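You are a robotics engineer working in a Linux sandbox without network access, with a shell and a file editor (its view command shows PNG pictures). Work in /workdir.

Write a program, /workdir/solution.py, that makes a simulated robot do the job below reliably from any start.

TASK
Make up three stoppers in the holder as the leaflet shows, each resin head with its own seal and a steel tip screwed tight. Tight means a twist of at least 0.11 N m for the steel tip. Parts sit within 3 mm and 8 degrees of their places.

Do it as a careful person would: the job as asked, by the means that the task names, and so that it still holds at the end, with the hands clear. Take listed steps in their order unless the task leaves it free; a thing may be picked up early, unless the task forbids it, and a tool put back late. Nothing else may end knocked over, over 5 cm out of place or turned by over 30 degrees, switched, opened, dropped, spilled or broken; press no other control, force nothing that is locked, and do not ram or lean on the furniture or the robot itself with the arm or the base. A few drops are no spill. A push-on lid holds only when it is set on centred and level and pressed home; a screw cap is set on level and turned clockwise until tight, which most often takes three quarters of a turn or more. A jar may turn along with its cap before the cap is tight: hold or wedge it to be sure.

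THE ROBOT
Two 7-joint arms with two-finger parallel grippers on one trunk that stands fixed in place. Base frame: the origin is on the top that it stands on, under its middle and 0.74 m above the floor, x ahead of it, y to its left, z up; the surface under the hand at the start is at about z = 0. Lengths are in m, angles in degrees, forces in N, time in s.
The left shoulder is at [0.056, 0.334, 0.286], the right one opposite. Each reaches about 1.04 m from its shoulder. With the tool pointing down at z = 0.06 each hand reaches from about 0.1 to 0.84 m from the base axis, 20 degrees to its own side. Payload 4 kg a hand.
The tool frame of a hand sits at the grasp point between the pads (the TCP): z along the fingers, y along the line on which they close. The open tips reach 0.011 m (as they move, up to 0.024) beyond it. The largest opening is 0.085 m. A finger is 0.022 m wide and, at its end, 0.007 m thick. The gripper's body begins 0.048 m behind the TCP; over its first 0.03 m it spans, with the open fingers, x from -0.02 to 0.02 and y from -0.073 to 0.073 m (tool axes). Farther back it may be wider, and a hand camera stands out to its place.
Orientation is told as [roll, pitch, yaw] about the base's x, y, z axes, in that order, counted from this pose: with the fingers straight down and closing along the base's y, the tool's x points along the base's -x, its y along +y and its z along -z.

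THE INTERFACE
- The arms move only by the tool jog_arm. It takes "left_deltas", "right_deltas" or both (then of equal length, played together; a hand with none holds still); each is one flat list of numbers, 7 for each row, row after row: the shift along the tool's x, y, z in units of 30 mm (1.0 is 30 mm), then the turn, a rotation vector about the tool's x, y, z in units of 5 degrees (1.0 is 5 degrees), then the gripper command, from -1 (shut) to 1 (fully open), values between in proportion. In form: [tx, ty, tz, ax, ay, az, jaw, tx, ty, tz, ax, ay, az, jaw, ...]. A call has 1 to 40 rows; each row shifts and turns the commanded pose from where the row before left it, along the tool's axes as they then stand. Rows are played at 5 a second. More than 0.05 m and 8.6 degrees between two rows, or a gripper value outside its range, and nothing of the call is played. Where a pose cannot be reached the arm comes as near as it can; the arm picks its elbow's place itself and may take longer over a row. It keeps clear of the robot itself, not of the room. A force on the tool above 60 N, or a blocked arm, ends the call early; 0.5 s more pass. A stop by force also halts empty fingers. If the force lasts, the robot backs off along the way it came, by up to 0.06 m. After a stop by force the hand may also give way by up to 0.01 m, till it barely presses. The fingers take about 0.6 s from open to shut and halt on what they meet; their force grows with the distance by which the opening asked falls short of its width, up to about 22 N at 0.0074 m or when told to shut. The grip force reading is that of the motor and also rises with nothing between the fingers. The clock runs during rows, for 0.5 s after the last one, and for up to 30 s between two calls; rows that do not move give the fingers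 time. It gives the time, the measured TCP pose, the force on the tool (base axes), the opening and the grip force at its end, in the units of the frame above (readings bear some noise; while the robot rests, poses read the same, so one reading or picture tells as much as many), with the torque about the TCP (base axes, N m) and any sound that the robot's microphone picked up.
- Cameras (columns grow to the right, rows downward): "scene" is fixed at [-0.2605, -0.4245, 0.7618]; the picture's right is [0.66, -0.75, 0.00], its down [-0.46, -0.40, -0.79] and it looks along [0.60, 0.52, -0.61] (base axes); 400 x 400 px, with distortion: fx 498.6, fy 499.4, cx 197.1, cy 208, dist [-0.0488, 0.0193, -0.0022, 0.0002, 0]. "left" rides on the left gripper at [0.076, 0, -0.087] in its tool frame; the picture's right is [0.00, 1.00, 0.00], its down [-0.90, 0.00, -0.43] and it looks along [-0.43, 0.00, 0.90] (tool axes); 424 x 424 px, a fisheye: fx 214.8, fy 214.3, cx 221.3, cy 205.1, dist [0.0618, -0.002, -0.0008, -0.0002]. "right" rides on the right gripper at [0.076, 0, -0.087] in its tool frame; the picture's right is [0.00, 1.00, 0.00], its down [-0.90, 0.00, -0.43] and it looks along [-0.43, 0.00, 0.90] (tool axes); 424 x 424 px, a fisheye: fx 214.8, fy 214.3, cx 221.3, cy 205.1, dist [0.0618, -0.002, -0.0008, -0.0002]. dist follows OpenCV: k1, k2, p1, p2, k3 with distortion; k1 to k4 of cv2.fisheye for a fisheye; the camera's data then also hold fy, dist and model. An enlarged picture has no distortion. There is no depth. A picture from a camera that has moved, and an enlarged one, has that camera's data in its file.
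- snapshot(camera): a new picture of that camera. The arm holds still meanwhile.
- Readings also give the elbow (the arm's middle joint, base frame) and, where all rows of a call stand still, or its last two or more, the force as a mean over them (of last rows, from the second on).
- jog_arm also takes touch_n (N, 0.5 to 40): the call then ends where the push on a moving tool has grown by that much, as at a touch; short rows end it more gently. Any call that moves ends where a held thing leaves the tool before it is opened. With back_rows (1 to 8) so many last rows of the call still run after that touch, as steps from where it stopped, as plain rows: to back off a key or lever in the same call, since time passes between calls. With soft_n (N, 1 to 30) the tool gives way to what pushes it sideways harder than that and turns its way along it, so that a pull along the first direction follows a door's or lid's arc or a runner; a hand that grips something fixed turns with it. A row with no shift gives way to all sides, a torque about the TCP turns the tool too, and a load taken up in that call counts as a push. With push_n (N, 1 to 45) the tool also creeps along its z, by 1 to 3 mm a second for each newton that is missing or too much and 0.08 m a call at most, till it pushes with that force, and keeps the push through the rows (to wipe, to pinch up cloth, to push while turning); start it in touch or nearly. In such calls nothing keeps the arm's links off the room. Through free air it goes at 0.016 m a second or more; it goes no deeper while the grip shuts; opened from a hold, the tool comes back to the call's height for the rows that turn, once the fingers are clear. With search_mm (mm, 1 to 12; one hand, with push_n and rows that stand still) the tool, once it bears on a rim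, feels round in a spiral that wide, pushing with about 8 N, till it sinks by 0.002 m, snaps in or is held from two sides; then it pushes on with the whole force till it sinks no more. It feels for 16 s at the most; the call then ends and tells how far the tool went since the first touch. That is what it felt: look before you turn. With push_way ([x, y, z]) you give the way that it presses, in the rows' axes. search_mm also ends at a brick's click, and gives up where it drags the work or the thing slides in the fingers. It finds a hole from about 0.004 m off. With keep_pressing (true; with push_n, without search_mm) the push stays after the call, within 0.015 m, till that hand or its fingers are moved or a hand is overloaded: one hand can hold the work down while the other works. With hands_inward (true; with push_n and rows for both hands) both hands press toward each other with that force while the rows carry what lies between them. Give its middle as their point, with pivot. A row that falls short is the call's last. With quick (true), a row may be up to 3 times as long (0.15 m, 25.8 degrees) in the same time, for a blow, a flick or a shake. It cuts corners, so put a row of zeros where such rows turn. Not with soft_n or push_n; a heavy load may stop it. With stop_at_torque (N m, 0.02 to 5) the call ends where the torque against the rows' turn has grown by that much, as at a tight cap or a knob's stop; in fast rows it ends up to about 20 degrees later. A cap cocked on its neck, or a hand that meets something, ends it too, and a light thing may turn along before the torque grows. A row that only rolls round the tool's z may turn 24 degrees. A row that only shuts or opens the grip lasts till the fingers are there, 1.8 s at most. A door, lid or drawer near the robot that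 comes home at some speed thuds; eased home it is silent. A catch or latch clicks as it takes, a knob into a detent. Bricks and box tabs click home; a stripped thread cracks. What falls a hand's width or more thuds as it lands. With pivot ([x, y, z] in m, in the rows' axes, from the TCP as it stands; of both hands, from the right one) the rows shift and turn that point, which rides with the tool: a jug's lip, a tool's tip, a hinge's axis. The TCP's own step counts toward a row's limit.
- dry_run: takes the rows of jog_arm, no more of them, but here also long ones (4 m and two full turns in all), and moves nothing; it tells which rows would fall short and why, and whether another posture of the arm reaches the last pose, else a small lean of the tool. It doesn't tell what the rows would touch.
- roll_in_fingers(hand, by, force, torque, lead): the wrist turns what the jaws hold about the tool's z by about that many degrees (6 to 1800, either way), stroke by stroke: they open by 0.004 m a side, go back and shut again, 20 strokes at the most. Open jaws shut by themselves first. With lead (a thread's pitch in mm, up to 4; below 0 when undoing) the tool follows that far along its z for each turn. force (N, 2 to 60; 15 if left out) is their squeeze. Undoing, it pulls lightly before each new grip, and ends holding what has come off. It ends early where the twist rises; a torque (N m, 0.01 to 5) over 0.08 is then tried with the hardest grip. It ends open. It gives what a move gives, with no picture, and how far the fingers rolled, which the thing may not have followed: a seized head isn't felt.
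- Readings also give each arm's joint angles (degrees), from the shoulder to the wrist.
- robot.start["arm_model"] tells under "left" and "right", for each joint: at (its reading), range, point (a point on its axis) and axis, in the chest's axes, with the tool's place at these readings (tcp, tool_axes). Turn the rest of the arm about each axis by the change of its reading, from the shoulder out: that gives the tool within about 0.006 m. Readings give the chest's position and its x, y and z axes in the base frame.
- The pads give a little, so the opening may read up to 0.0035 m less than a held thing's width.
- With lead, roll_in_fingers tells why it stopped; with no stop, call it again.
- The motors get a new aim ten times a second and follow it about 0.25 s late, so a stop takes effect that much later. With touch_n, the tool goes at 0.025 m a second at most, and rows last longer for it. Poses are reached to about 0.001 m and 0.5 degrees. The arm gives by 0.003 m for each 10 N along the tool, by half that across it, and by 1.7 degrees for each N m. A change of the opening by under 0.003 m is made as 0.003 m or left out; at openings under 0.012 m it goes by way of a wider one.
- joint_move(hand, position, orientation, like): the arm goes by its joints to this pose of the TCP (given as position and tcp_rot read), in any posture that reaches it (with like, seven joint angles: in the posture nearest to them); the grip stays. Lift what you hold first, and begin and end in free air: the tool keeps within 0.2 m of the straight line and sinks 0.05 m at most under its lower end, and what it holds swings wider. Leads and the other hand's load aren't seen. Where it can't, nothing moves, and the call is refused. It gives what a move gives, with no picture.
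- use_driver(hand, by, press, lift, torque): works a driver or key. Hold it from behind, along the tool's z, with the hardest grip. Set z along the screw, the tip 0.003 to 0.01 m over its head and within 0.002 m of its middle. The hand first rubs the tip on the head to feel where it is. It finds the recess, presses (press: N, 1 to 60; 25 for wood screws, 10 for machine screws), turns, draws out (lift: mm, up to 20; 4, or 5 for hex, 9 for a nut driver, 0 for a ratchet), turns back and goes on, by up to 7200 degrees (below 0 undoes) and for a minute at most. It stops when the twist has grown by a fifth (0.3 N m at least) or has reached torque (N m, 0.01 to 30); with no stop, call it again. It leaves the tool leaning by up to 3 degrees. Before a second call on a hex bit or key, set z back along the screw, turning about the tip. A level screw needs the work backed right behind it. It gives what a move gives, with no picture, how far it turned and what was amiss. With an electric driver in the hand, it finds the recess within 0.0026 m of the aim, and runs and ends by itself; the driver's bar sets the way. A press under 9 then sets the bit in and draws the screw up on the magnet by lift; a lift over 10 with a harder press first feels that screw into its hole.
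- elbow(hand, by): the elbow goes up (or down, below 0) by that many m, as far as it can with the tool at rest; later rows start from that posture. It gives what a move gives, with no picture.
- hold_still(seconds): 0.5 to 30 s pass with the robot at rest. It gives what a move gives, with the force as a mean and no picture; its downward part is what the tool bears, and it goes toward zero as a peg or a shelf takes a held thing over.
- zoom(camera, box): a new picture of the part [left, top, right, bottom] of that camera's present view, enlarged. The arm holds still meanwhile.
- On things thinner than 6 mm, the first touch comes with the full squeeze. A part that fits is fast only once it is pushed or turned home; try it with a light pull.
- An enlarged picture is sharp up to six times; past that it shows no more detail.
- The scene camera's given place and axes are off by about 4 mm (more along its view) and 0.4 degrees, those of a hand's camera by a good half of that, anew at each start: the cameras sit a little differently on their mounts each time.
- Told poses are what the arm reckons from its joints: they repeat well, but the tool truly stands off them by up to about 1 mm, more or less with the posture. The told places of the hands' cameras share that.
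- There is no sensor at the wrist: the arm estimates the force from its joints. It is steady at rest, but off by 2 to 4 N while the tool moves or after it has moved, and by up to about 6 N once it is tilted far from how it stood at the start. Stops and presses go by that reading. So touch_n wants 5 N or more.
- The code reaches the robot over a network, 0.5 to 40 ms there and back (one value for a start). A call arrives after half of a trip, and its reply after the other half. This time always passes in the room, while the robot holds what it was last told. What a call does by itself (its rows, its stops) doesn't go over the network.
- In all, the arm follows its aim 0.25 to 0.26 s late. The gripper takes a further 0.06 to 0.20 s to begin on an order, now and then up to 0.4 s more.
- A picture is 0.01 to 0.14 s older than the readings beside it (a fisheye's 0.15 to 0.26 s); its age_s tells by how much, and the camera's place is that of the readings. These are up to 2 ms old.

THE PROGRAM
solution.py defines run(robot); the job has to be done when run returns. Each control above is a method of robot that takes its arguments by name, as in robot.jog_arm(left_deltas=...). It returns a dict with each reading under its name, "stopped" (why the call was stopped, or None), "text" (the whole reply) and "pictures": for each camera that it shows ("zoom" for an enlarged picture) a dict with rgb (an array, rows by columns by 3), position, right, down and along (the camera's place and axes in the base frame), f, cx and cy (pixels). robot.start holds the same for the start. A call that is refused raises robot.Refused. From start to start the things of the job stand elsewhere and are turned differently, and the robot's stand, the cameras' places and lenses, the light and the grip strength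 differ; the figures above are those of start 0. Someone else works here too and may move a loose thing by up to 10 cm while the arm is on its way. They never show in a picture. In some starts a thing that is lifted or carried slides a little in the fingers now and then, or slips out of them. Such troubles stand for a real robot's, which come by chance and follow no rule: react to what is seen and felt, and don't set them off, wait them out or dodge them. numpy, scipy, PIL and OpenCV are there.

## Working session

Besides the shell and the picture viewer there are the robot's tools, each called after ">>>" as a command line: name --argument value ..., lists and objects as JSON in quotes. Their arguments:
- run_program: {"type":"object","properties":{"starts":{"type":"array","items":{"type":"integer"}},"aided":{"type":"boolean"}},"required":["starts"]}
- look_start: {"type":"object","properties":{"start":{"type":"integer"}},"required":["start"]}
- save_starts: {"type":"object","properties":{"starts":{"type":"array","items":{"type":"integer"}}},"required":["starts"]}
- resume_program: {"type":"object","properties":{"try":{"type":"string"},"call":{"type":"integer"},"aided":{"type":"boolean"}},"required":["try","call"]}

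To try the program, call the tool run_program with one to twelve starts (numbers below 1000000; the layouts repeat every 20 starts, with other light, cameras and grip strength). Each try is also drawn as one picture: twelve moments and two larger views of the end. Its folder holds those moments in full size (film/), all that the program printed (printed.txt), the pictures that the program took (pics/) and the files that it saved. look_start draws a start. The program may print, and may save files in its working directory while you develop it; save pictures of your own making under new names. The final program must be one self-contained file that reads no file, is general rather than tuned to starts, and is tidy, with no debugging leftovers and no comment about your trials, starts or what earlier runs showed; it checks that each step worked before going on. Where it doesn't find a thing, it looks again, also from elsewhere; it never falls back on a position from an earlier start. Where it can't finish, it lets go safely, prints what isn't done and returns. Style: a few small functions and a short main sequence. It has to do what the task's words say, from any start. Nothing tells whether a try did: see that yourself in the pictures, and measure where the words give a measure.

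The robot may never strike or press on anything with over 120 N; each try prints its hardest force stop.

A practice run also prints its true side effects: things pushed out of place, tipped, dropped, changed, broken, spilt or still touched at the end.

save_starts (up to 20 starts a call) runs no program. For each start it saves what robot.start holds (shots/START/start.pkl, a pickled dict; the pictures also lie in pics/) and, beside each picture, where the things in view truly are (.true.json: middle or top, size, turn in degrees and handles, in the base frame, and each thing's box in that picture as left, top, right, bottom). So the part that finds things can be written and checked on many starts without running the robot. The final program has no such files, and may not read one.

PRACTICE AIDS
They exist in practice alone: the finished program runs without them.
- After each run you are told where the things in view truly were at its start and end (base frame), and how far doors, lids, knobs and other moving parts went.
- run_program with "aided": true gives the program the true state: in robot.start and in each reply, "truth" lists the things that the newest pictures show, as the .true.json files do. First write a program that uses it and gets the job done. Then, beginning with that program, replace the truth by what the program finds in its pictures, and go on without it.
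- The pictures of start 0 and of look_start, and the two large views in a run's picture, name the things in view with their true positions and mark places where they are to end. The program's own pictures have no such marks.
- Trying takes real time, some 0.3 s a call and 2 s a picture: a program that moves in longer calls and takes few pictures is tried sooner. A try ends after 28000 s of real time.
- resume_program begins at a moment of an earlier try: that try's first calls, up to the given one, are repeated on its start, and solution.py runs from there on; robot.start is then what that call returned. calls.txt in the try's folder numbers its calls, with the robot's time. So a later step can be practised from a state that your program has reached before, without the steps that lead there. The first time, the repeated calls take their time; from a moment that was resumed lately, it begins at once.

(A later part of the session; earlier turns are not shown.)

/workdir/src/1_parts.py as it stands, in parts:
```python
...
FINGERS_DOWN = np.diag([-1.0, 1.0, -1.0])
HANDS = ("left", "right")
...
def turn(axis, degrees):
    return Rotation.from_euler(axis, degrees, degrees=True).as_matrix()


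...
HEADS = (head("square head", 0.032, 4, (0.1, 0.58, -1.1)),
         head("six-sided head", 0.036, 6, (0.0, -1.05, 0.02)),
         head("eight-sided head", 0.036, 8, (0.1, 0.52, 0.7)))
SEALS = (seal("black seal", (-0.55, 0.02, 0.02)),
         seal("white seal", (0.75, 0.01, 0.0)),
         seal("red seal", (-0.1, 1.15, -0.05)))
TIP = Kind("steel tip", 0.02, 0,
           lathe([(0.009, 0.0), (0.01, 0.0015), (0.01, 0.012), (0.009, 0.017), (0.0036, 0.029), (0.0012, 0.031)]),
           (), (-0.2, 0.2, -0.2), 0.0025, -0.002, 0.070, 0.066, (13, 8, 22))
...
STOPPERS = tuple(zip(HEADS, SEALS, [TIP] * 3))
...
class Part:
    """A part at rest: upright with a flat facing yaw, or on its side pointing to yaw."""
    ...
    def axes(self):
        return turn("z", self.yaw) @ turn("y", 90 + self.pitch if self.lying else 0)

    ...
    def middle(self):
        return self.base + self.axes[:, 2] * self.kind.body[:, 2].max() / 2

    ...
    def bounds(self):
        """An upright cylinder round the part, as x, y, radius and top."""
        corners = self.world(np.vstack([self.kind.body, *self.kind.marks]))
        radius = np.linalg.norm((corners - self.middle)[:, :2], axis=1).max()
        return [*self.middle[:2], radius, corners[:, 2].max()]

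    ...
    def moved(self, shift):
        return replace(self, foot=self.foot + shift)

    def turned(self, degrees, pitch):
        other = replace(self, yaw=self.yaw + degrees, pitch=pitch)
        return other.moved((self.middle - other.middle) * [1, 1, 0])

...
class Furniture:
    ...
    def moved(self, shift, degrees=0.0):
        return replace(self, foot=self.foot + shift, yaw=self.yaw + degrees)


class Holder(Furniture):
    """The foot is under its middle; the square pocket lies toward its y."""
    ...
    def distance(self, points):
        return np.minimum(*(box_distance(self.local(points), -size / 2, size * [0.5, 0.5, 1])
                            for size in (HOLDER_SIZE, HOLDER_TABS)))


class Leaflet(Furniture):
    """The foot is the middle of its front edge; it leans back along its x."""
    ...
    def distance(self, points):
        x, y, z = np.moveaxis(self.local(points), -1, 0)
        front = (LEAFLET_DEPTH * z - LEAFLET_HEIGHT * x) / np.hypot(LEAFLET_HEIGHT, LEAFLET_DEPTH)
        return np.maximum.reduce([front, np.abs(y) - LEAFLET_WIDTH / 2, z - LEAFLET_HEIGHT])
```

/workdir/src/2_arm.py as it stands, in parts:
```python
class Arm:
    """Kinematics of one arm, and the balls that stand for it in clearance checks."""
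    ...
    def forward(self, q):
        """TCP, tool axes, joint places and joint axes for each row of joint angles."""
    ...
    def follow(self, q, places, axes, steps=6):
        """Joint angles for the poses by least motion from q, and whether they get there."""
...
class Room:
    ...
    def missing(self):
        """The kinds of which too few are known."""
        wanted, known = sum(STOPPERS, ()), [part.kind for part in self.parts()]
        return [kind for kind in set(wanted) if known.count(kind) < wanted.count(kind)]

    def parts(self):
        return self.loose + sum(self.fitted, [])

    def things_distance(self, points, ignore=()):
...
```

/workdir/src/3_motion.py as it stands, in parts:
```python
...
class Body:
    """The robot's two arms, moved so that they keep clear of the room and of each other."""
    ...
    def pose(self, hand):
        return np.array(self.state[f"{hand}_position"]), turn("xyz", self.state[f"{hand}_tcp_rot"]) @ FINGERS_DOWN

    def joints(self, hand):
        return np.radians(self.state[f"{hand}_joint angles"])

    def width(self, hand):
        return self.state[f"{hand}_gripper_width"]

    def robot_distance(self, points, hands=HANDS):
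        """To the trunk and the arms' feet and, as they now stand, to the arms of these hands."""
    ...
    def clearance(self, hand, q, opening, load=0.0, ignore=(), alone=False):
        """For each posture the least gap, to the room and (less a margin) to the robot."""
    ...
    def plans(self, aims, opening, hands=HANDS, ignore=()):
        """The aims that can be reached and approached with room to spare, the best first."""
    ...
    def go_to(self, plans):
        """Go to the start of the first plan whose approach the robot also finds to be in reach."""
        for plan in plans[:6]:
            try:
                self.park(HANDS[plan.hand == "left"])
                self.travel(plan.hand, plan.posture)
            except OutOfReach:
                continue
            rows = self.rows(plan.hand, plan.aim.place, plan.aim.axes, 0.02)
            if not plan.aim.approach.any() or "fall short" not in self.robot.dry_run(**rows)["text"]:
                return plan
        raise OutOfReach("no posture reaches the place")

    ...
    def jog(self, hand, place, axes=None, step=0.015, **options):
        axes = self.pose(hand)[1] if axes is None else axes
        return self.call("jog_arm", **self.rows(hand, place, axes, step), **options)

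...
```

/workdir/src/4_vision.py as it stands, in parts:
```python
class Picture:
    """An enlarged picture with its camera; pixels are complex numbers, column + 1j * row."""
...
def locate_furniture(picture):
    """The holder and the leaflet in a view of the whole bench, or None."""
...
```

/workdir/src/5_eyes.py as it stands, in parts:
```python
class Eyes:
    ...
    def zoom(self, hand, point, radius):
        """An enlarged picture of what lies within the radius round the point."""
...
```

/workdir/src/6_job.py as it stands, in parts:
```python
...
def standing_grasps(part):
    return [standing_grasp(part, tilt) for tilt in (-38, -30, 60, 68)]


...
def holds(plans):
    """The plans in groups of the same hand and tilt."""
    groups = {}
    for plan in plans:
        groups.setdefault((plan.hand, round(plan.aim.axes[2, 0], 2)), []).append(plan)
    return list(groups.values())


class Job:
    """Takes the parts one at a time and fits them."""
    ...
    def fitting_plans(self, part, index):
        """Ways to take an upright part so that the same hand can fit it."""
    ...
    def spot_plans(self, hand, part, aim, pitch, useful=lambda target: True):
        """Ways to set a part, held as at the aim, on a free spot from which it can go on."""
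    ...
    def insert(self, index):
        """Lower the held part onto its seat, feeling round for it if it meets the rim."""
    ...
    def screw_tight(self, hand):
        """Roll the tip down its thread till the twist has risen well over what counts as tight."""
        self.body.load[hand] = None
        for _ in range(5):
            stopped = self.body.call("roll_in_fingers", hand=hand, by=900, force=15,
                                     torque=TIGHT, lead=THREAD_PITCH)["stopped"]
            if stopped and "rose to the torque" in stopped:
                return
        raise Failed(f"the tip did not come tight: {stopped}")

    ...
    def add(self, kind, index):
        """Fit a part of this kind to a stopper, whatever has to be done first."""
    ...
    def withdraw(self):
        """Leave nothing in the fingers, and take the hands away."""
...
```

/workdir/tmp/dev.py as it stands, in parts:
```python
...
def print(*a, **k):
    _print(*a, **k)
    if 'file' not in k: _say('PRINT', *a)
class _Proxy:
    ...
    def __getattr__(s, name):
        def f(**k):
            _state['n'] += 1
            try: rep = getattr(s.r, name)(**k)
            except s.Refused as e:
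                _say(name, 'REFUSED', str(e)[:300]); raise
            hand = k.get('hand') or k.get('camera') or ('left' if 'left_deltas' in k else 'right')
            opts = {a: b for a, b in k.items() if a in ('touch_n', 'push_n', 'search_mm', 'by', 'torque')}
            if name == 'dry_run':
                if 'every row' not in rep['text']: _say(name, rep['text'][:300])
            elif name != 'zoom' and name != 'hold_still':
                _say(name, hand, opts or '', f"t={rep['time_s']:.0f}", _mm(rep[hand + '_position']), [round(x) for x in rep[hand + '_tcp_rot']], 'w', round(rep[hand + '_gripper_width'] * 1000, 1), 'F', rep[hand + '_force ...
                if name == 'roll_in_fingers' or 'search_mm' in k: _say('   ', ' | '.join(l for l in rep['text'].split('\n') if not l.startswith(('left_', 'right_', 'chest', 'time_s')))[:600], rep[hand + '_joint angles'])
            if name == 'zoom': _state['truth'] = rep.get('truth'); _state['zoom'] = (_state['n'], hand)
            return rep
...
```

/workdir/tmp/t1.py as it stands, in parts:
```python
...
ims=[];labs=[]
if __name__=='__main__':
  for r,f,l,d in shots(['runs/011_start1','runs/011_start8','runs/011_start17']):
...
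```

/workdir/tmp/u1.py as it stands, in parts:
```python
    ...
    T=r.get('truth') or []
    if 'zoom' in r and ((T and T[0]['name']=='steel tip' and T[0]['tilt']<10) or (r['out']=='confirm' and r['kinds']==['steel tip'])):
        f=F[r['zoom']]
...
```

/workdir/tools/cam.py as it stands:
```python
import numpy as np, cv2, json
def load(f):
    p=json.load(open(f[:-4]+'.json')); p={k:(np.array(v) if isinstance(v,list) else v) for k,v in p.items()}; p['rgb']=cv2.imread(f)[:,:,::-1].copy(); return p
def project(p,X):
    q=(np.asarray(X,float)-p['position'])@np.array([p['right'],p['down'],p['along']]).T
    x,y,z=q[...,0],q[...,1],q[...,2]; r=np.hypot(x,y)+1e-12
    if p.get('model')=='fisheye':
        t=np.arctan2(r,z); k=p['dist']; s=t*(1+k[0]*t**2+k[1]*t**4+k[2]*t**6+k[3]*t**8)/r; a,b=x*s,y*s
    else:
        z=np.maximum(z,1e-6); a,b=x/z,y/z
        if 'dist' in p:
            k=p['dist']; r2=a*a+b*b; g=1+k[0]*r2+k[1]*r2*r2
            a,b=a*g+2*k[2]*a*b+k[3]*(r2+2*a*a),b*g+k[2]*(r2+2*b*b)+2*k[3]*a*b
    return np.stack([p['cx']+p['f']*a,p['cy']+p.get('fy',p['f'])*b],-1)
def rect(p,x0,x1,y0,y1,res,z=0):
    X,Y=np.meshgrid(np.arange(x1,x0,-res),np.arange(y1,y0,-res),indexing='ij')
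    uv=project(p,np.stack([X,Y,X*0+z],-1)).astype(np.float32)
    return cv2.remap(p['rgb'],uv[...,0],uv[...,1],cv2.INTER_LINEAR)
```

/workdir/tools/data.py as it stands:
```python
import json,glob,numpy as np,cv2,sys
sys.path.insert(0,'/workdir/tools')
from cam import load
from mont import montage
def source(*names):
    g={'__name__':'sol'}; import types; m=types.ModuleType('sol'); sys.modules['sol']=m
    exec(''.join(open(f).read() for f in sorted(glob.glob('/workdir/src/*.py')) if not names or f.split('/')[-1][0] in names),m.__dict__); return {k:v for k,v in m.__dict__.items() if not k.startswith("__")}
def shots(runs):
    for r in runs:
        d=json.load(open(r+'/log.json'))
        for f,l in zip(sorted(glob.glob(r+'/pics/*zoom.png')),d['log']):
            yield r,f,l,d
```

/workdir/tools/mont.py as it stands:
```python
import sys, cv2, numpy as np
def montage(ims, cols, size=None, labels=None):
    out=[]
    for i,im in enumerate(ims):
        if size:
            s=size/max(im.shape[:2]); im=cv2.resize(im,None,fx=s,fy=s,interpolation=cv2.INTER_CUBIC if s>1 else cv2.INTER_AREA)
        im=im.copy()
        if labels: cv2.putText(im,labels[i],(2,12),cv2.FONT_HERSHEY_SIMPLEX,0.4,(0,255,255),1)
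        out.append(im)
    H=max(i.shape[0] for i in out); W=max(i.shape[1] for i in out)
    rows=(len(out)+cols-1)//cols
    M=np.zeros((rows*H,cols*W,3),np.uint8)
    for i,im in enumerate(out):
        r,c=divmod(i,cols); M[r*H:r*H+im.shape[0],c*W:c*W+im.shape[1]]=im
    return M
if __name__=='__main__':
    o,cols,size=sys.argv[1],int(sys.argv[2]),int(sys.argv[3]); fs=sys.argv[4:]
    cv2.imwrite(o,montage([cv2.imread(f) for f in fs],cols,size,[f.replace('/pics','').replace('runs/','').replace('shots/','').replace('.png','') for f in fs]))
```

```bash
cd /workdir && cat > tools/fake.py <<'E'
"""offline planner test: python3 tools/fake.py seed starts..."""
import sys,pickle,time,json,glob; sys.path.insert(0,'/workdir/tools')
import numpy as np
from data import source
source(); import sol
from sol import *
def layout(s):
    T={}
    for f in glob.glob(f'/workdir/shots/{s}/pics/*.true.json'):
        d=json.load(open(f)); d=d if isinstance(d,list) else d.get('things',d)
        for t in d: T[(t['name'],tuple(round(x,3) for x in t['centre'][:2]))]=t
    return list(T.values())
class Fake:
    class Refused(Exception): pass
    def __init__(s,n):
        s.start=pickle.load(open(f'/workdir/shots/{n}/start.pkl','rb')); s.arms={h:Arm(s.start,h) for h in HANDS}
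        s.q={h:np.radians(s.start[h+'_joint angles']) for h in HANDS}; s.w={h:0.085 for h in HANDS}; s.n=0; s.width=0.02; s.short=0
    def reply(s,stopped=None):
        s.n+=1; r={'stopped':stopped,'text':''}
        for h in HANDS:
            tcp,tool,_,_=s.arms[h].forward(s.q[h][None])
            r[h+'_position']=tcp[0]; r[h+'_tcp_rot']=Rotation.from_matrix(tool[0]@FINGERS_DOWN).as_euler('xyz',degrees=True); r[h+'_joint angles']=np.degrees(s.q[h]); r[h+'_gripper_width']=s.w[h]; r[h+'_force']=[0,0,0]
        return r
    def joint_move(s,hand,position,orientation,like): s.q[hand]=np.radians(like); return s.reply()
    def play(s,k):
        h='left' if 'left_deltas' in k else 'right'; q=s.q[h][None]; tcp,tool,_,_=s.arms[h].forward(q); tcp,tool=tcp[0],tool[0]; ok=True
        for r in np.reshape(k[h+'_deltas'],(-1,7)):
            tcp=tcp+tool@r[:3]*0.03; tool=tool@Rotation.from_rotvec(r[3:6]*5,degrees=True).as_matrix(); q,o=s.arms[h].follow(q,tcp[None],tool[None]); ok&=o[0]
        return h,q[0],ok,(r[6]+1)/2*0.085
    def jog_arm(s,**k):
        h,q,ok,w=s.play(k); s.q[h]=q; s.w[h]=w if w>0.001 else s.width; s.short+=not ok; return s.reply()
    def dry_run(s,**k): return {'text':'ok' if s.play(k)[2] else 'fall short'}
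    def hold_still(s,seconds): return s.reply()
    def roll_in_fingers(s,hand,**k): s.w[hand]=0.03; return s.reply('rose to the torque')
def trial(n,seed,verbose=False,shuffle=0.0):
    rng=np.random.default_rng(seed*100+n); T=layout(n); robot=Fake(n); job=Job(robot); room=job.room
    fb=[t for t in T if t['name']=='funnel block']; c=np.array(fb[0]['centre'][:2])-[0.12,0.435] if fb else np.array([0.22,-0.075])
    room.holder=Holder(np.r_[c,0],0.0); L=[t for t in T if t['name']=='leaflet'][0]; ly=(L['yaw']+45)%90-45
    room.leaflet=Leaflet(np.r_[L['centre'][:2],0]-turn('z',ly)@[0.0965,0,0],ly)
    seals=list(rng.permutation(3)); parts=[]
    for t in T:
        p=np.r_[t['centre'][:2],0]
        if 'resin head' in t['name']: parts.append(Part([h for h in HEADS if h.name[:3]==t['name'][:3]][0],p,t['yaw']))
        elif 'seal' in t['name']: parts.append(Part(SEALS[seals.pop()],p))
        elif t['name']=='steel tip': parts.append(Part(TIP,p).turned(rng.uniform(0,360),t['tilt']-90))
    for k in seals: parts.append(Part(SEALS[k],np.array([0.1,-0.05,0])))
    room.loose=parts
    if shuffle:
        for i,p in enumerate(parts):
            for _ in range(50):
                a=rng.uniform(0,6.3); q=p.moved(rng.uniform(0.03,shuffle)*np.array([np.cos(a),np.sin(a),0])); m=q.middle[None]; r=q.bounds[2]+0.012
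                if min(room.things_distance(m,[p])[0],room.holder.distance(m)[0],room.leaflet.distance(m)[0],job.body.robot_distance(m,())[0])>r and m[0,0]>-0.04: parts[i]=q; break
    log=[]; takes=[0]
    def ident(pic,point,kinds,**k):
        takes[0]+=1; p=min(room.loose,key=lambda p:np.linalg.norm((p.middle-point)[:2])); robot.width=p.kind.width; return p
    sol.identify=ident; job.eyes.zoom=lambda *a:None; job.eyes.confirm=lambda *a:True
    def search(*a,**k):
        for p in parts:
            if p.kind in room.missing() and p not in room.loose and not any(p is t for t in taken): room.loose.append(p)
    taken=[]; parts=list(parts); job.eyes.search=search
    old=job.take
    def take(part,*a):
        r=old(part,*a); taken.append(part); return r
    job.take=take
    oldp=job.put_down
    def put(*a):
        oldp(*a); p=room.loose[-1]; parts.append(p); log.append(f"{p.kind.name[:5]}>{'L' if p.lying else 'U'}{np.round(p.foot[:2]*100).astype(int).tolist()}")
    job.put_down=put
    sol.print=lambda *a:log.append(' '.join(a)); t0=time.process_time()
    for h in HANDS:
        x,y,z=job.body.pose(h)[0]; job.body.jog(h,np.array([0.32,y,0.35]),step=0.03)
    ok=True
    try:
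        for step in range(3):
            for index,kinds in enumerate(STOPPERS): job.add(kinds[step],index)
    except (Failed,Unfinished) as e: ok=False; log.append('STOP '+str(e))
    job.withdraw()
    bad=[l for l in log if 'Trying' in l or 'STOP' in l]
    print(n,seed,'ok ' if ok else 'BAD','takes',takes[0],'calls',robot.n,'short',robot.short,f'cpu {time.process_time()-t0:.0f}',(log if verbose else list(dict.fromkeys(bad))),flush=True)
    return job
if __name__=='__main__':
    import os
    for n in (map(int,sys.argv[2:]) if sys.argv[2:] else range(20)): trial(n,int(sys.argv[1]),os.environ.get('V'),float(os.environ.get('S',0)))
E
export OMP_NUM_THREADS=1 OPENBLAS_NUM_THREADS=1; (V=1 timeout 550 python3 tools/fake.py 0 0 1 2 3 4 5 6 7 8 9 > tmp/f1.txt 2>&1 & V=1 timeout 550 python3 tools/fake.py 0 10 11 12 13 14 15 16 17 18 19 > tmp/f2.txt 2>&1; wait); cut -c1-420 tmp/f1.txt tmp/f2.txt
```

```text
0 0 BAD takes 18 calls 198 short 0 cpu 14 ['steel>L[22, 6]', 'steel>L[22, 6]', 'steel>L[22, 6]', 'steel>L[22, 6]', 'steel>L[22, 6]', 'steel>L[22, 6]', 'steel>L[22, 6]', 'steel>L[22, 6]', 'steel>L[22, 6]', 'steel>L[22, 6]', 'steel>L[22, 6]', 'steel>L[22, 6]', 'STOP the steel tip could not be fitted']
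1 0 BAD takes 0 calls 13 short 0 cpu 1 ["Trying again: the square head can't be taken where it lies.", "Trying again: the square head can't be taken where it lies.", "Trying again: the square head can't be taken where it lies.", "Trying again: the square head can't be taken where it lies.", "Trying again: the square head can't be taken where it lies.", "Trying again: the square head can't be taken where it lies.", "T
2 0 BAD takes 6 calls 89 short 0 cpu 4 ["Trying again: the steel tip can't be taken where it lies.", "Trying again: the steel tip can't be taken where it lies.", "Trying again: the steel tip can't be taken where it lies.", "Trying again: the steel tip can't be taken where it lies.", "Trying again: the steel tip can't be taken where it lies.", "Trying again: the steel tip can't be taken where it lies.", "Trying again:
3 0 BAD takes 20 calls 235 short 0 cpu 31 ['steel>U[43, 3]', 'Trying again: no posture reaches the place.', 'steel>L[22, -4]', 'Trying again: no posture reaches the place.', 'steel>L[22, -4]', 'Trying again: no posture reaches the place.', 'steel>L[22, -4]', 'Trying again: no posture reaches the place.', 'steel>L[22, -4]', 'Trying again: no posture reaches the place.', 'steel>L[22, -4]', 'Trying again: no posture rea
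4 0 BAD takes 18 calls 195 short 0 cpu 11 ['steel>L[29, 0]', 'steel>L[29, 0]', 'steel>L[29, 0]', 'steel>L[29, 0]', 'steel>L[29, 0]', 'steel>L[29, 0]', 'steel>L[29, 0]', 'steel>L[29, 0]', 'steel>L[29, 0]', 'steel>L[29, 0]', 'steel>L[29, 0]', 'steel>L[29, 0]', 'STOP the steel tip could not be fitted']
5 0 ok  takes 13 calls 205 short 1 cpu 12 ['steel>L[22, -4]', 'steel>U[22, -4]', 'steel>U[39, -15]', 'steel>U[25, -18]']
6 0 BAD takes 23 calls 283 short 0 cpu 27 ['steel>U[38, 5]', 'steel>L[34, -30]', 'steel>U[38, -23]', 'steel>L[20, 9]', 'Trying again: no posture reaches the place.', 'steel>L[20, 5]', 'Trying again: no posture reaches the place.', 'steel>L[20, 5]', 'Trying again: no posture reaches the place.', 'steel>L[20, 5]', 'Trying again: no posture reaches the place.', 'steel>L[20, 5]', 'Trying again: no posture reaches the pla
7 0 BAD takes 18 calls 202 short 0 cpu 27 ['Trying again: no posture reaches the place.', 'steel>L[16, -6]', 'Trying again: no posture reaches the place.', 'steel>L[16, -6]', 'Trying again: no posture reaches the place.', 'steel>L[16, -6]', 'Trying again: no posture reaches the place.', 'steel>L[16, -6]', 'Trying again: no posture reaches the place.', 'steel>L[16, -6]', 'Trying again: no posture reaches the place.', 
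8 0 BAD takes 4 calls 69 short 0 cpu 7 ["Trying again: the white seal can't be taken where it lies.", "Trying again: the white seal can't be taken where it lies.", "Trying again: the white seal can't be taken where it lies.", "Trying again: the white seal can't be taken where it lies.", "Trying again: the white seal can't be taken where it lies.", "Trying again: the white seal can't be taken where it lies.", "Trying 
9 0 ok  takes 13 calls 208 short 0 cpu 9 ['steel>U[38, -3]', 'steel>U[38, -17]', 'steel>L[38, -24]', 'steel>U[34, -20]']
10 0 ok  takes 12 calls 185 short 0 cpu 12 ['steel>U[39, 0]', 'steel>U[22, -14]', 'steel>U[18, -21]']
11 0 BAD takes 20 calls 224 short 0 cpu 49 ['steel>U[25, 10]', 'Trying again: no posture reaches the place.', 'steel>L[22, -11]', 'Trying again: no posture reaches the place.', 'steel>L[22, -11]', 'Trying again: no posture reaches the place.', 'steel>L[22, -11]', 'Trying again: no posture reaches the place.', 'steel>L[22, -11]', 'Trying again: no posture reaches the place.', 'steel>L[22, -11]', 'Trying again: no post
12 0 ok  takes 14 calls 205 short 0 cpu 7 ['steel>L[43, -20]', 'steel>U[43, -20]', 'steel>U[22, -26]', 'steel>L[29, -34]', 'steel>U[29, -34]']
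13 0 ok  takes 12 calls 174 short 0 cpu 6 ['steel>U[22, -30]', 'steel>U[39, -40]', 'steel>U[32, -44]']
14 0 BAD takes 23 calls 287 short 0 cpu 40 ['steel>L[25, 24]', 'steel>U[25, 20]', 'steel>U[32, 24]', 'steel>L[18, -15]', 'Trying again: no posture reaches the place.', 'steel>L[22, -12]', 'Trying again: no posture reaches the place.', 'steel>L[22, -12]', 'Trying again: no posture reaches the place.', 'steel>L[22, -12]', 'Trying again: no posture reaches the place.', 'steel>L[22, -12]', 'Trying again: no posture reach
15 0 BAD takes 18 calls 211 short 0 cpu 8 ['steel>L[20, 10]', 'steel>L[20, 10]', 'steel>L[20, 10]', 'steel>L[20, 10]', 'steel>L[20, 10]', 'steel>L[20, 10]', 'steel>L[20, 10]', 'steel>L[20, 10]', 'steel>L[20, 10]', 'steel>L[20, 10]', 'steel>L[20, 10]', 'steel>L[20, 10]', 'STOP the steel tip could not be fitted']
16 0 BAD takes 24 calls 307 short 0 cpu 17 ['steel>U[22, -14]', 'steel>L[43, -32]', 'steel>L[25, -35]', 'steel>U[43, -32]', 'steel>L[25, -35]', 'steel>L[25, -35]', 'steel>L[25, -35]', 'steel>L[25, -35]', 'steel>L[25, -35]', 'steel>L[25, -35]', 'steel>L[25, -35]', 'steel>L[25, -35]', 'steel>L[25, -35]', 'steel>L[25, -35]', 'steel>L[25, -35]', 'steel>L[25, -35]', 'STOP the steel tip could not be fitted']
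17 0 ok  takes 14 calls 227 short 2 cpu 7 ['steel>U[38, -28]', 'steel>L[38, -34]', 'steel>U[38, -34]', 'steel>L[38, -49]', 'steel>U[38, -38]']
18 0 BAD takes 0 calls 11 short 0 cpu 1 ["Trying again: the square head can't be taken where it lies.", "Trying again: the square head can't be taken where it lies.", "Trying again: the square head can't be taken where it lies.", "Trying again: the square head can't be taken where it lies.", "Trying again: the square head can't be taken where it lies.", "Trying again: the square head can't be taken where it lies.", "
19 0 ok  takes 13 calls 191 short 1 cpu 7 ['steel>L[18, -5]', 'steel>U[18, -5]', 'steel>U[29, -34]', 'steel>U[32, 9]']
```

```bash
cd /workdir && cat > tmp/d1.py <<'E'
import sys; sys.path.insert(0,'tools')
from fake import *
import sol
Job.ATTEMPTS=3
for n in map(int,sys.argv[1:]):
    job=trial(n,0); room,body=job.room,job.body
    print(' holder',room.holder,room.leaflet, [len(f) for f in room.fitted])
    idx=int(np.argmin([len(f) for f in room.fitted]))
    for p in room.loose:
        if p.kind is not TIP: continue
        print(' ',p.kind.name,p.middle.round(3),round(p.yaw),p.pitch)
        for pl in holds(body.plans(standing_grasps(p),TIP.opening,ignore=[p])):
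            a=job.spot_plans(pl[0].hand,p,pl[0].aim,None); b=job.spot_plans(pl[0].hand,p,pl[0].aim,None,lambda t:job.fitting_plans(t,idx))
            print('    ',pl[0].hand,pl[0].aim.axes[2,0].round(2),len(a),len(b))
E
export OMP_NUM_THREADS=1 OPENBLAS_NUM_THREADS=1; python3 tmp/d1.py 0 4 15 2 | cut -c1-250; python3 - <<'E'
import sys; sys.path.insert(0,'/workdir/tools')
from fake import layout
for n in (1,18,8): print(n,[(t['name'][:9],t['centre'][:2],t['yaw']) for t in layout(n) if any(k in t['name'] for k in('resin h','seal','tip','leafl'))])
E
```

```text
0 0 BAD takes 9 calls 118 short 0 cpu 4 ['STOP the steel tip could not be fitted']
 holder Holder(foot=array([0.32 , 0.025, 0.   ]), yaw=0.0) Leaflet(foot=array([0.49502864, 0.128087  , 0.        ]), yaw=-6.0) [2, 2, 2]
  steel tip [ 0.423 -0.08   0.009] 15 8
  steel tip [ 0.335 -0.228  0.009] 293 13
     right -0.62 3 3
     right -0.5 0 0
  steel tip [0.23  0.06  0.009] 0 13
     left -0.5 0 0
     right -0.5 0 0
4 0 BAD takes 9 calls 113 short 0 cpu 4 ['STOP the steel tip could not be fitted']
 holder Holder(foot=array([ 0.22 , -0.175,  0.   ]), yaw=0.0) Leaflet(foot=array([ 0.4235147 , -0.12831584,  0.        ]), yaw=-1.0) [2, 2, 2]
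  steel tip [ 0.311 -0.333  0.009] 184 8
  steel tip [ 0.069 -0.091  0.009] 351 13
  steel tip [0.304 0.005 0.009] 20 13
     left -0.5 0 0
     right -0.5 0 0
15 0 BAD takes 9 calls 130 short 0 cpu 3 ['STOP the steel tip could not be fitted']
 holder Holder(foot=array([ 0.27 , -0.075,  0.   ]), yaw=0.0) Leaflet(foot=array([ 0.41063225, -0.20005042,  0.        ]), yaw=3.0) [2, 2, 2]
  steel tip [ 0.258 -0.263  0.009] 294 8
     right -0.62 3 3
     right 0.87 3 3
     right -0.5 2 2
  steel tip [0.474 0.072 0.009] 16 13
  steel tip [0.188 0.11  0.009] 140 13
     right -0.5 0 0
2 0 BAD takes 6 calls 89 short 0 cpu 2 ["Trying again: the steel tip can't be taken where it lies.", 'STOP the steel tip could not be fitted']
 holder Holder(foot=array([ 0.22 , -0.225,  0.   ]), yaw=0.0) Leaflet(foot=array([ 0.4185, -0.238 ,  0.    ]), yaw=0.0) [2, 2, 2]
  steel tip [ 0.268 -0.458  0.009] 107 8
     left -0.5 1 1
  steel tip [0.299 0.115 0.009] 293 13
     right 0.87 3 3
     right -0.62 1 1
     left -0.5 0 0
     left -0.62 1 1
     right -0.5 0 0
     left 0.87 3 3
     right 0.93 3 3
     left 0.93 3 3
1 [('square re', [0.235, 0.017], 83.0), ('ribbed se', [0.26, -0.393], -134.0), ('six-sided', [0.357, 0.091], 38.0), ('ribbed se', [0.341, -0.212], -171.0), ('eight-sid', [0.166, -0.071], -168.0), ('ribbed se', [0.102, -0.396], -100.0), ('steel tip', [0.35, -0.28], -130.0), ('steel tip', [0.097, -0.182], 68.0), ('steel tip', [0.34, -0.501], -152.0), ('leaflet', [0.507, -0.107], -93.0)]
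18 [('square re', [0.085, 0.017], 87.0), ('ribbed se', [0.331, -0.434], -165.0), ('six-sided', [0.125, -0.196], 12.0), ('ribbed se', [0.382, -0.368], 113.0), ('eight-sid', [0.424, 0.095], -167.0), ('ribbed se', [0.255, -0.376], -79.0), ('steel tip', [0.363, -0.105], 145.0), ('steel tip', [0.045, -0.178], -132.0), ('steel tip', [0.281, -0.457], 101.0), ('leaflet', [0.563, -0.16], -90.0)]
8 [('square re', [0.263, 0.163], 2.0), ('ribbed se', [0.099, -0.173], -79.0), ('six-sided', [0.073, 0.087], -119.0), ('ribbed se', [0.085, -0.121], 112.0), ('eight-sid', [0.147, 0.109], 138.0), ('steel tip', [0.076, -0.059], 3.0), ('steel tip', [0.165, -0.041], 84.0), ('steel tip', [0.298, -0.166], -133.0), ('leaflet', [0.466, -0.136], -77.0)]
```

```bash
cd /workdir && python3 - <<'E'
import sys,json; sys.path.insert(0,'tmp')
from t1 import *
for n in (1,8):
    d=json.load(open(f'runs/011_start{n}/log.json'))
    print(n,[(t['name'][:6],t['centre'][:2]) for t in d['truth'] if 'seal' in t['name'] or 'funnel' in t['name']])
    f=sorted(glob.glob(f'runs/011_start{n}/pics/*zoom.png'))[0]; print(d['log'][0],locate_furniture(Picture(load(f),np.zeros(3))))
E
cat > tmp/d2.py <<'E'
import sys; sys.path.insert(0,'tools')
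from fake import *
import sol
Job.ATTEMPTS=2
old=Body.go_to
def go(s,plans):
    try: return old(s,plans)
    except OutOfReach:
        print('  go_to failed; plans',len(plans),[(p.hand,p.aim.place.round(3).tolist(),p.aim.axes[:,2].round(2).tolist(),np.degrees(p.posture).round().tolist()) for p in plans[:1]])
        for p in plans[:1]:
            print('  now',s.pose(p.hand)[0].round(3),np.degrees(s.joints(p.hand)).round(),s.clearance(p.hand,np.array([s.joints(p.hand),p.posture]),0.02,0.028))
        raise
Body.go_to=go
for n in map(int,sys.argv[1:]): job=trial(n,0)
E
export OMP_NUM_THREADS=1 OPENBLAS_NUM_THREADS=1; python3 tmp/d2.py 3 6 7 11 14 | cut -c1-250
```

```text
1 [('ribbed', [0.26, -0.393]), ('ribbed', [0.341, -0.212]), ('ribbed', [0.102, -0.396]), ('pourin', [0.34, 0.21]), ('funnel', [0.34, 0.21])]
overview (Holder(foot=array([ 0.215, -0.23 ,  0.   ]), yaw=0.0), Leaflet(foot=array([ 0.408, -0.107,  0.   ]), yaw=-3.0))
8 [('ribbed', [0.099, -0.173]), ('ribbed', [0.085, -0.121]), ('pourin', [0.34, 0.36]), ('funnel', [0.34, 0.36]), ('ribbed', [0.02, -0.087])]
overview (Holder(foot=array([ 0.222, -0.077,  0.   ]), yaw=0.0), Leaflet(foot=array([ 0.372, -0.159,  0.   ]), yaw=12.5))
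  go_to failed; plans 1 [('left', [0.201, -0.057, 0.018], [0.69, 0.58, -0.42], [97.0, 66.0, -0.0, 77.0, 38.0, 94.0, -156.0])]
  now [ 0.241 -0.093  0.087] [88. 48. -1. 91. 37. 66. 39.] [0.02109731 0.00704258]
  go_to failed; plans 1 [('left', [0.201, -0.057, 0.018], [0.69, 0.58, -0.42], [97.0, 66.0, -0.0, 77.0, 38.0, 94.0, -156.0])]
  now [ 0.198 -0.059  0.087] [90. 47. -1. 93. 30. 70. 31.] [0.02592979 0.00704258]
3 0 BAD takes 10 calls 144 short 0 cpu 9 ['Trying again: no posture reaches the place.', 'STOP the steel tip could not be fitted']
6 0 BAD takes 10 calls 153 short 0 cpu 7 ['STOP the steel tip could not be fitted']
  go_to failed; plans 1 [('left', [0.151, -0.072, 0.017], [0.71, 0.6, -0.37], [131.0, 87.0, 69.0, 71.0, -14.0, 93.0, -112.0])]
  now [ 0.121 -0.065  0.087] [81. 49. -0. 82. -0. 79. -0.] [0.00789588 0.00706262]
  go_to failed; plans 1 [('left', [0.151, -0.072, 0.017], [0.71, 0.6, -0.37], [131.0, 87.0, 69.0, 71.0, -14.0, 93.0, -112.0])]
  now [ 0.168 -0.079  0.087] [76. 51. -0. 76.  2. 82.  3.] [0.03694241 0.00706262]
7 0 BAD takes 8 calls 112 short 0 cpu 7 ['Trying again: no posture reaches the place.', 'STOP the steel tip could not be fitted']
  go_to failed; plans 2 [('left', [0.197, -0.11, 0.017], [0.93, -0.0, -0.37], [138.0, 71.0, 46.0, 102.0, 28.0, 46.0, -132.0])]
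  now [ 0.153 -0.133  0.087] [ 96.  41.  -2. 102.  42.  51.  51.] [0.03599847 0.01766743]
  go_to failed; plans 2 [('left', [0.197, -0.11, 0.017], [0.93, -0.0, -0.37], [138.0, 71.0, 46.0, 102.0, 28.0, 46.0, -132.0])]
  now [ 0.197 -0.117  0.087] [90. 44. -1. 95. 34. 59. 46.] [0.03316414 0.01766743]
11 0 BAD takes 10 calls 134 short 0 cpu 11 ['Trying again: no posture reaches the place.', 'STOP the steel tip could not be fitted']
14 0 BAD takes 8 calls 116 short 0 cpu 5 ['STOP the steel tip could not be fitted']
```

```bash
cd /workdir && python3 - <<'E'
import sys,json; sys.path.insert(0,'tmp')
from t1 import *
from cam import project
ims=[]
def box(im,p,lo,hi,s):
    import itertools
    C=np.array(list(itertools.product(*zip(lo,hi))))
    for i in range(8):
        for b in (1,2,4):
            if not i&b:
                u=project(p,np.linspace(C[i],C[i|b],8))*s; cv2.polylines(im,[np.int32(u)],False,(0,255,0),1)
for f,s,crop in (('shots/18/pics/000_scene.png',3,(0,150,220,370)),('shots/8/pics/000_scene.png',3,(0,150,220,370)),('shots/18/pics/000_right.png',3,None),('shots/18/pics/000_left.png',3,None)):
    p=load(f); im=cv2.resize(np.clip(cv2.imread(f)*1.6,0,255).astype(np.uint8),None,fx=s,fy=s,interpolation=cv2.INTER_CUBIC)
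    box(im,p,(-0.1,-0.035,0.07),(0.08,0.035,0.125),s)
    if crop is None:
        u=project(p,np.array([0.04,0,0.05])); crop=(int(np.clip(u[0]-70,0,284)),int(np.clip(u[1]-70,0,284))); crop=crop+(crop[0]+140,crop[1]+140)
    ims.append(im[crop[1]*s:crop[3]*s,crop[0]*s:crop[2]*s])
cv2.imwrite('tmp/a.png',montage(ims,2,520))
E
```

```text
(no output)
```

View /workdir/tmp/a.png

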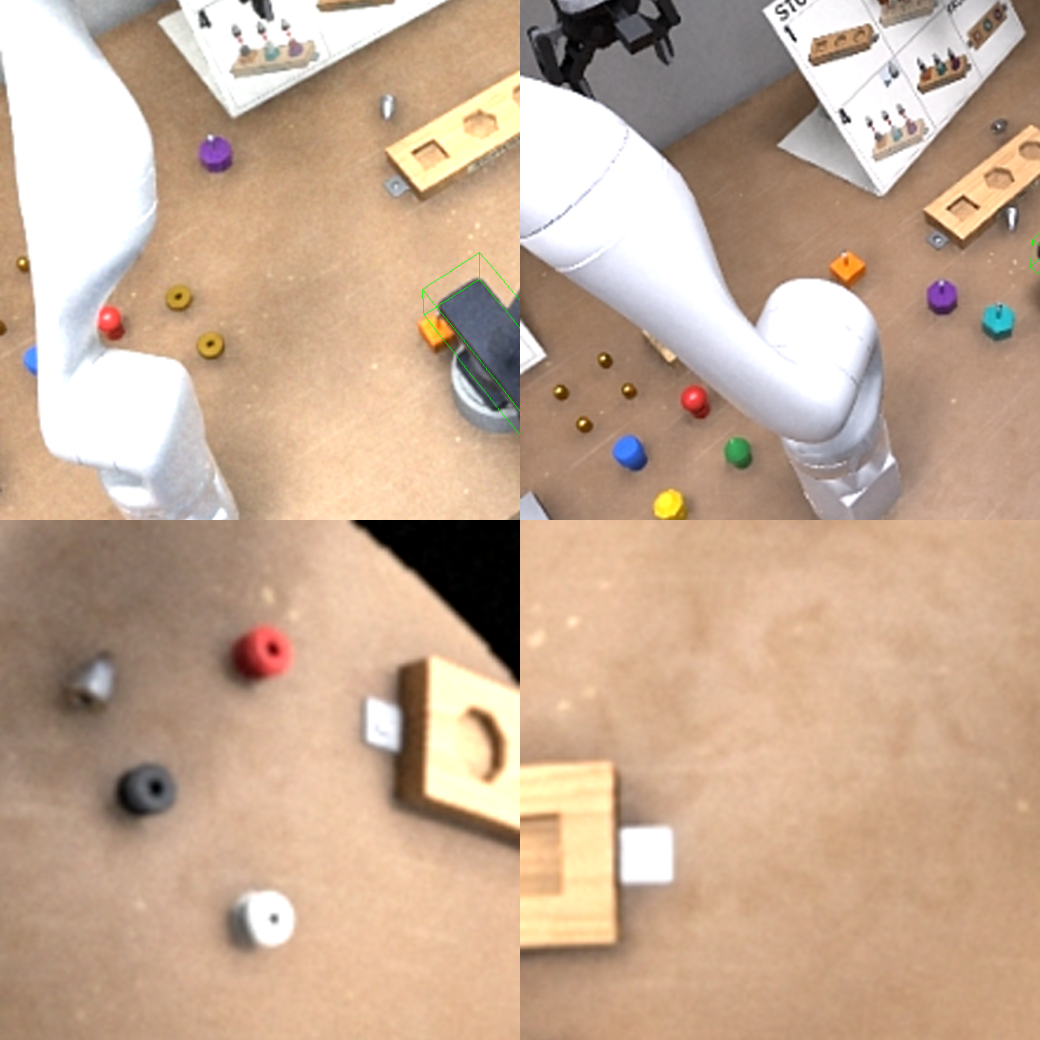

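```bash
cd /workdir && python3 - <<'E'
import sys,json; sys.path.insert(0,'tmp')
from t1 import *
from cam import project
import itertools
def box(im,p,lo,hi,s,col=(0,255,0)):
    C=np.array(list(itertools.product(*zip(lo,hi))))
    for i in range(8):
        for b in (1,2,4):
            if not i&b:
                u=(project(p,np.linspace(C[i],C[i|b],8))+0.5)*s; cv2.polylines(im,[np.int32(u)],False,col,1)
c=[]
for f in glob.glob('runs/01[13]*/pics/*zoom.png')+glob.glob('shots/*/pics/000_scene.png'):
    p=load(f); u=project(p,np.array([[0.07,0.03,0.1],[0.07,-0.03,0.1],[0.0,0,0.05]])); q=(np.array([0.05,0,0.1])-p['position'])@p['along']
    if q>0 and (u>10).all() and (u<390).all(): c.append((f,p['position'].round(2),round(p['f']/q)))
print(len(c)); 
ims=[];labs=[];seen=[]
for f,pos,sc in sorted(c,key=lambda x:-x[2]):
    if any(np.linalg.norm(pos-q)<0.1 for q in seen): continue
    seen.append(pos); p=load(f); s=2600/sc; im=cv2.resize(np.clip(cv2.imread(f)*1.8,0,255).astype(np.uint8),None,fx=s,fy=s,interpolation=cv2.INTER_CUBIC)
    box(im,p,(-0.09,-0.027,0.095),(0.07,0.027,0.11),s)
    u=(project(p,np.array([0.03,0,0.07]))*s).astype(int); im=cv2.copyMakeBorder(im,200,200,200,200,0)[u[1]:u[1]+400,u[0]:u[0]+400]
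    ims.append(im); labs.append(str(pos))
cv2.imwrite('tmp/a.png',montage(ims[:8],4,None,labs[:8]))
E
```

```text
28
```

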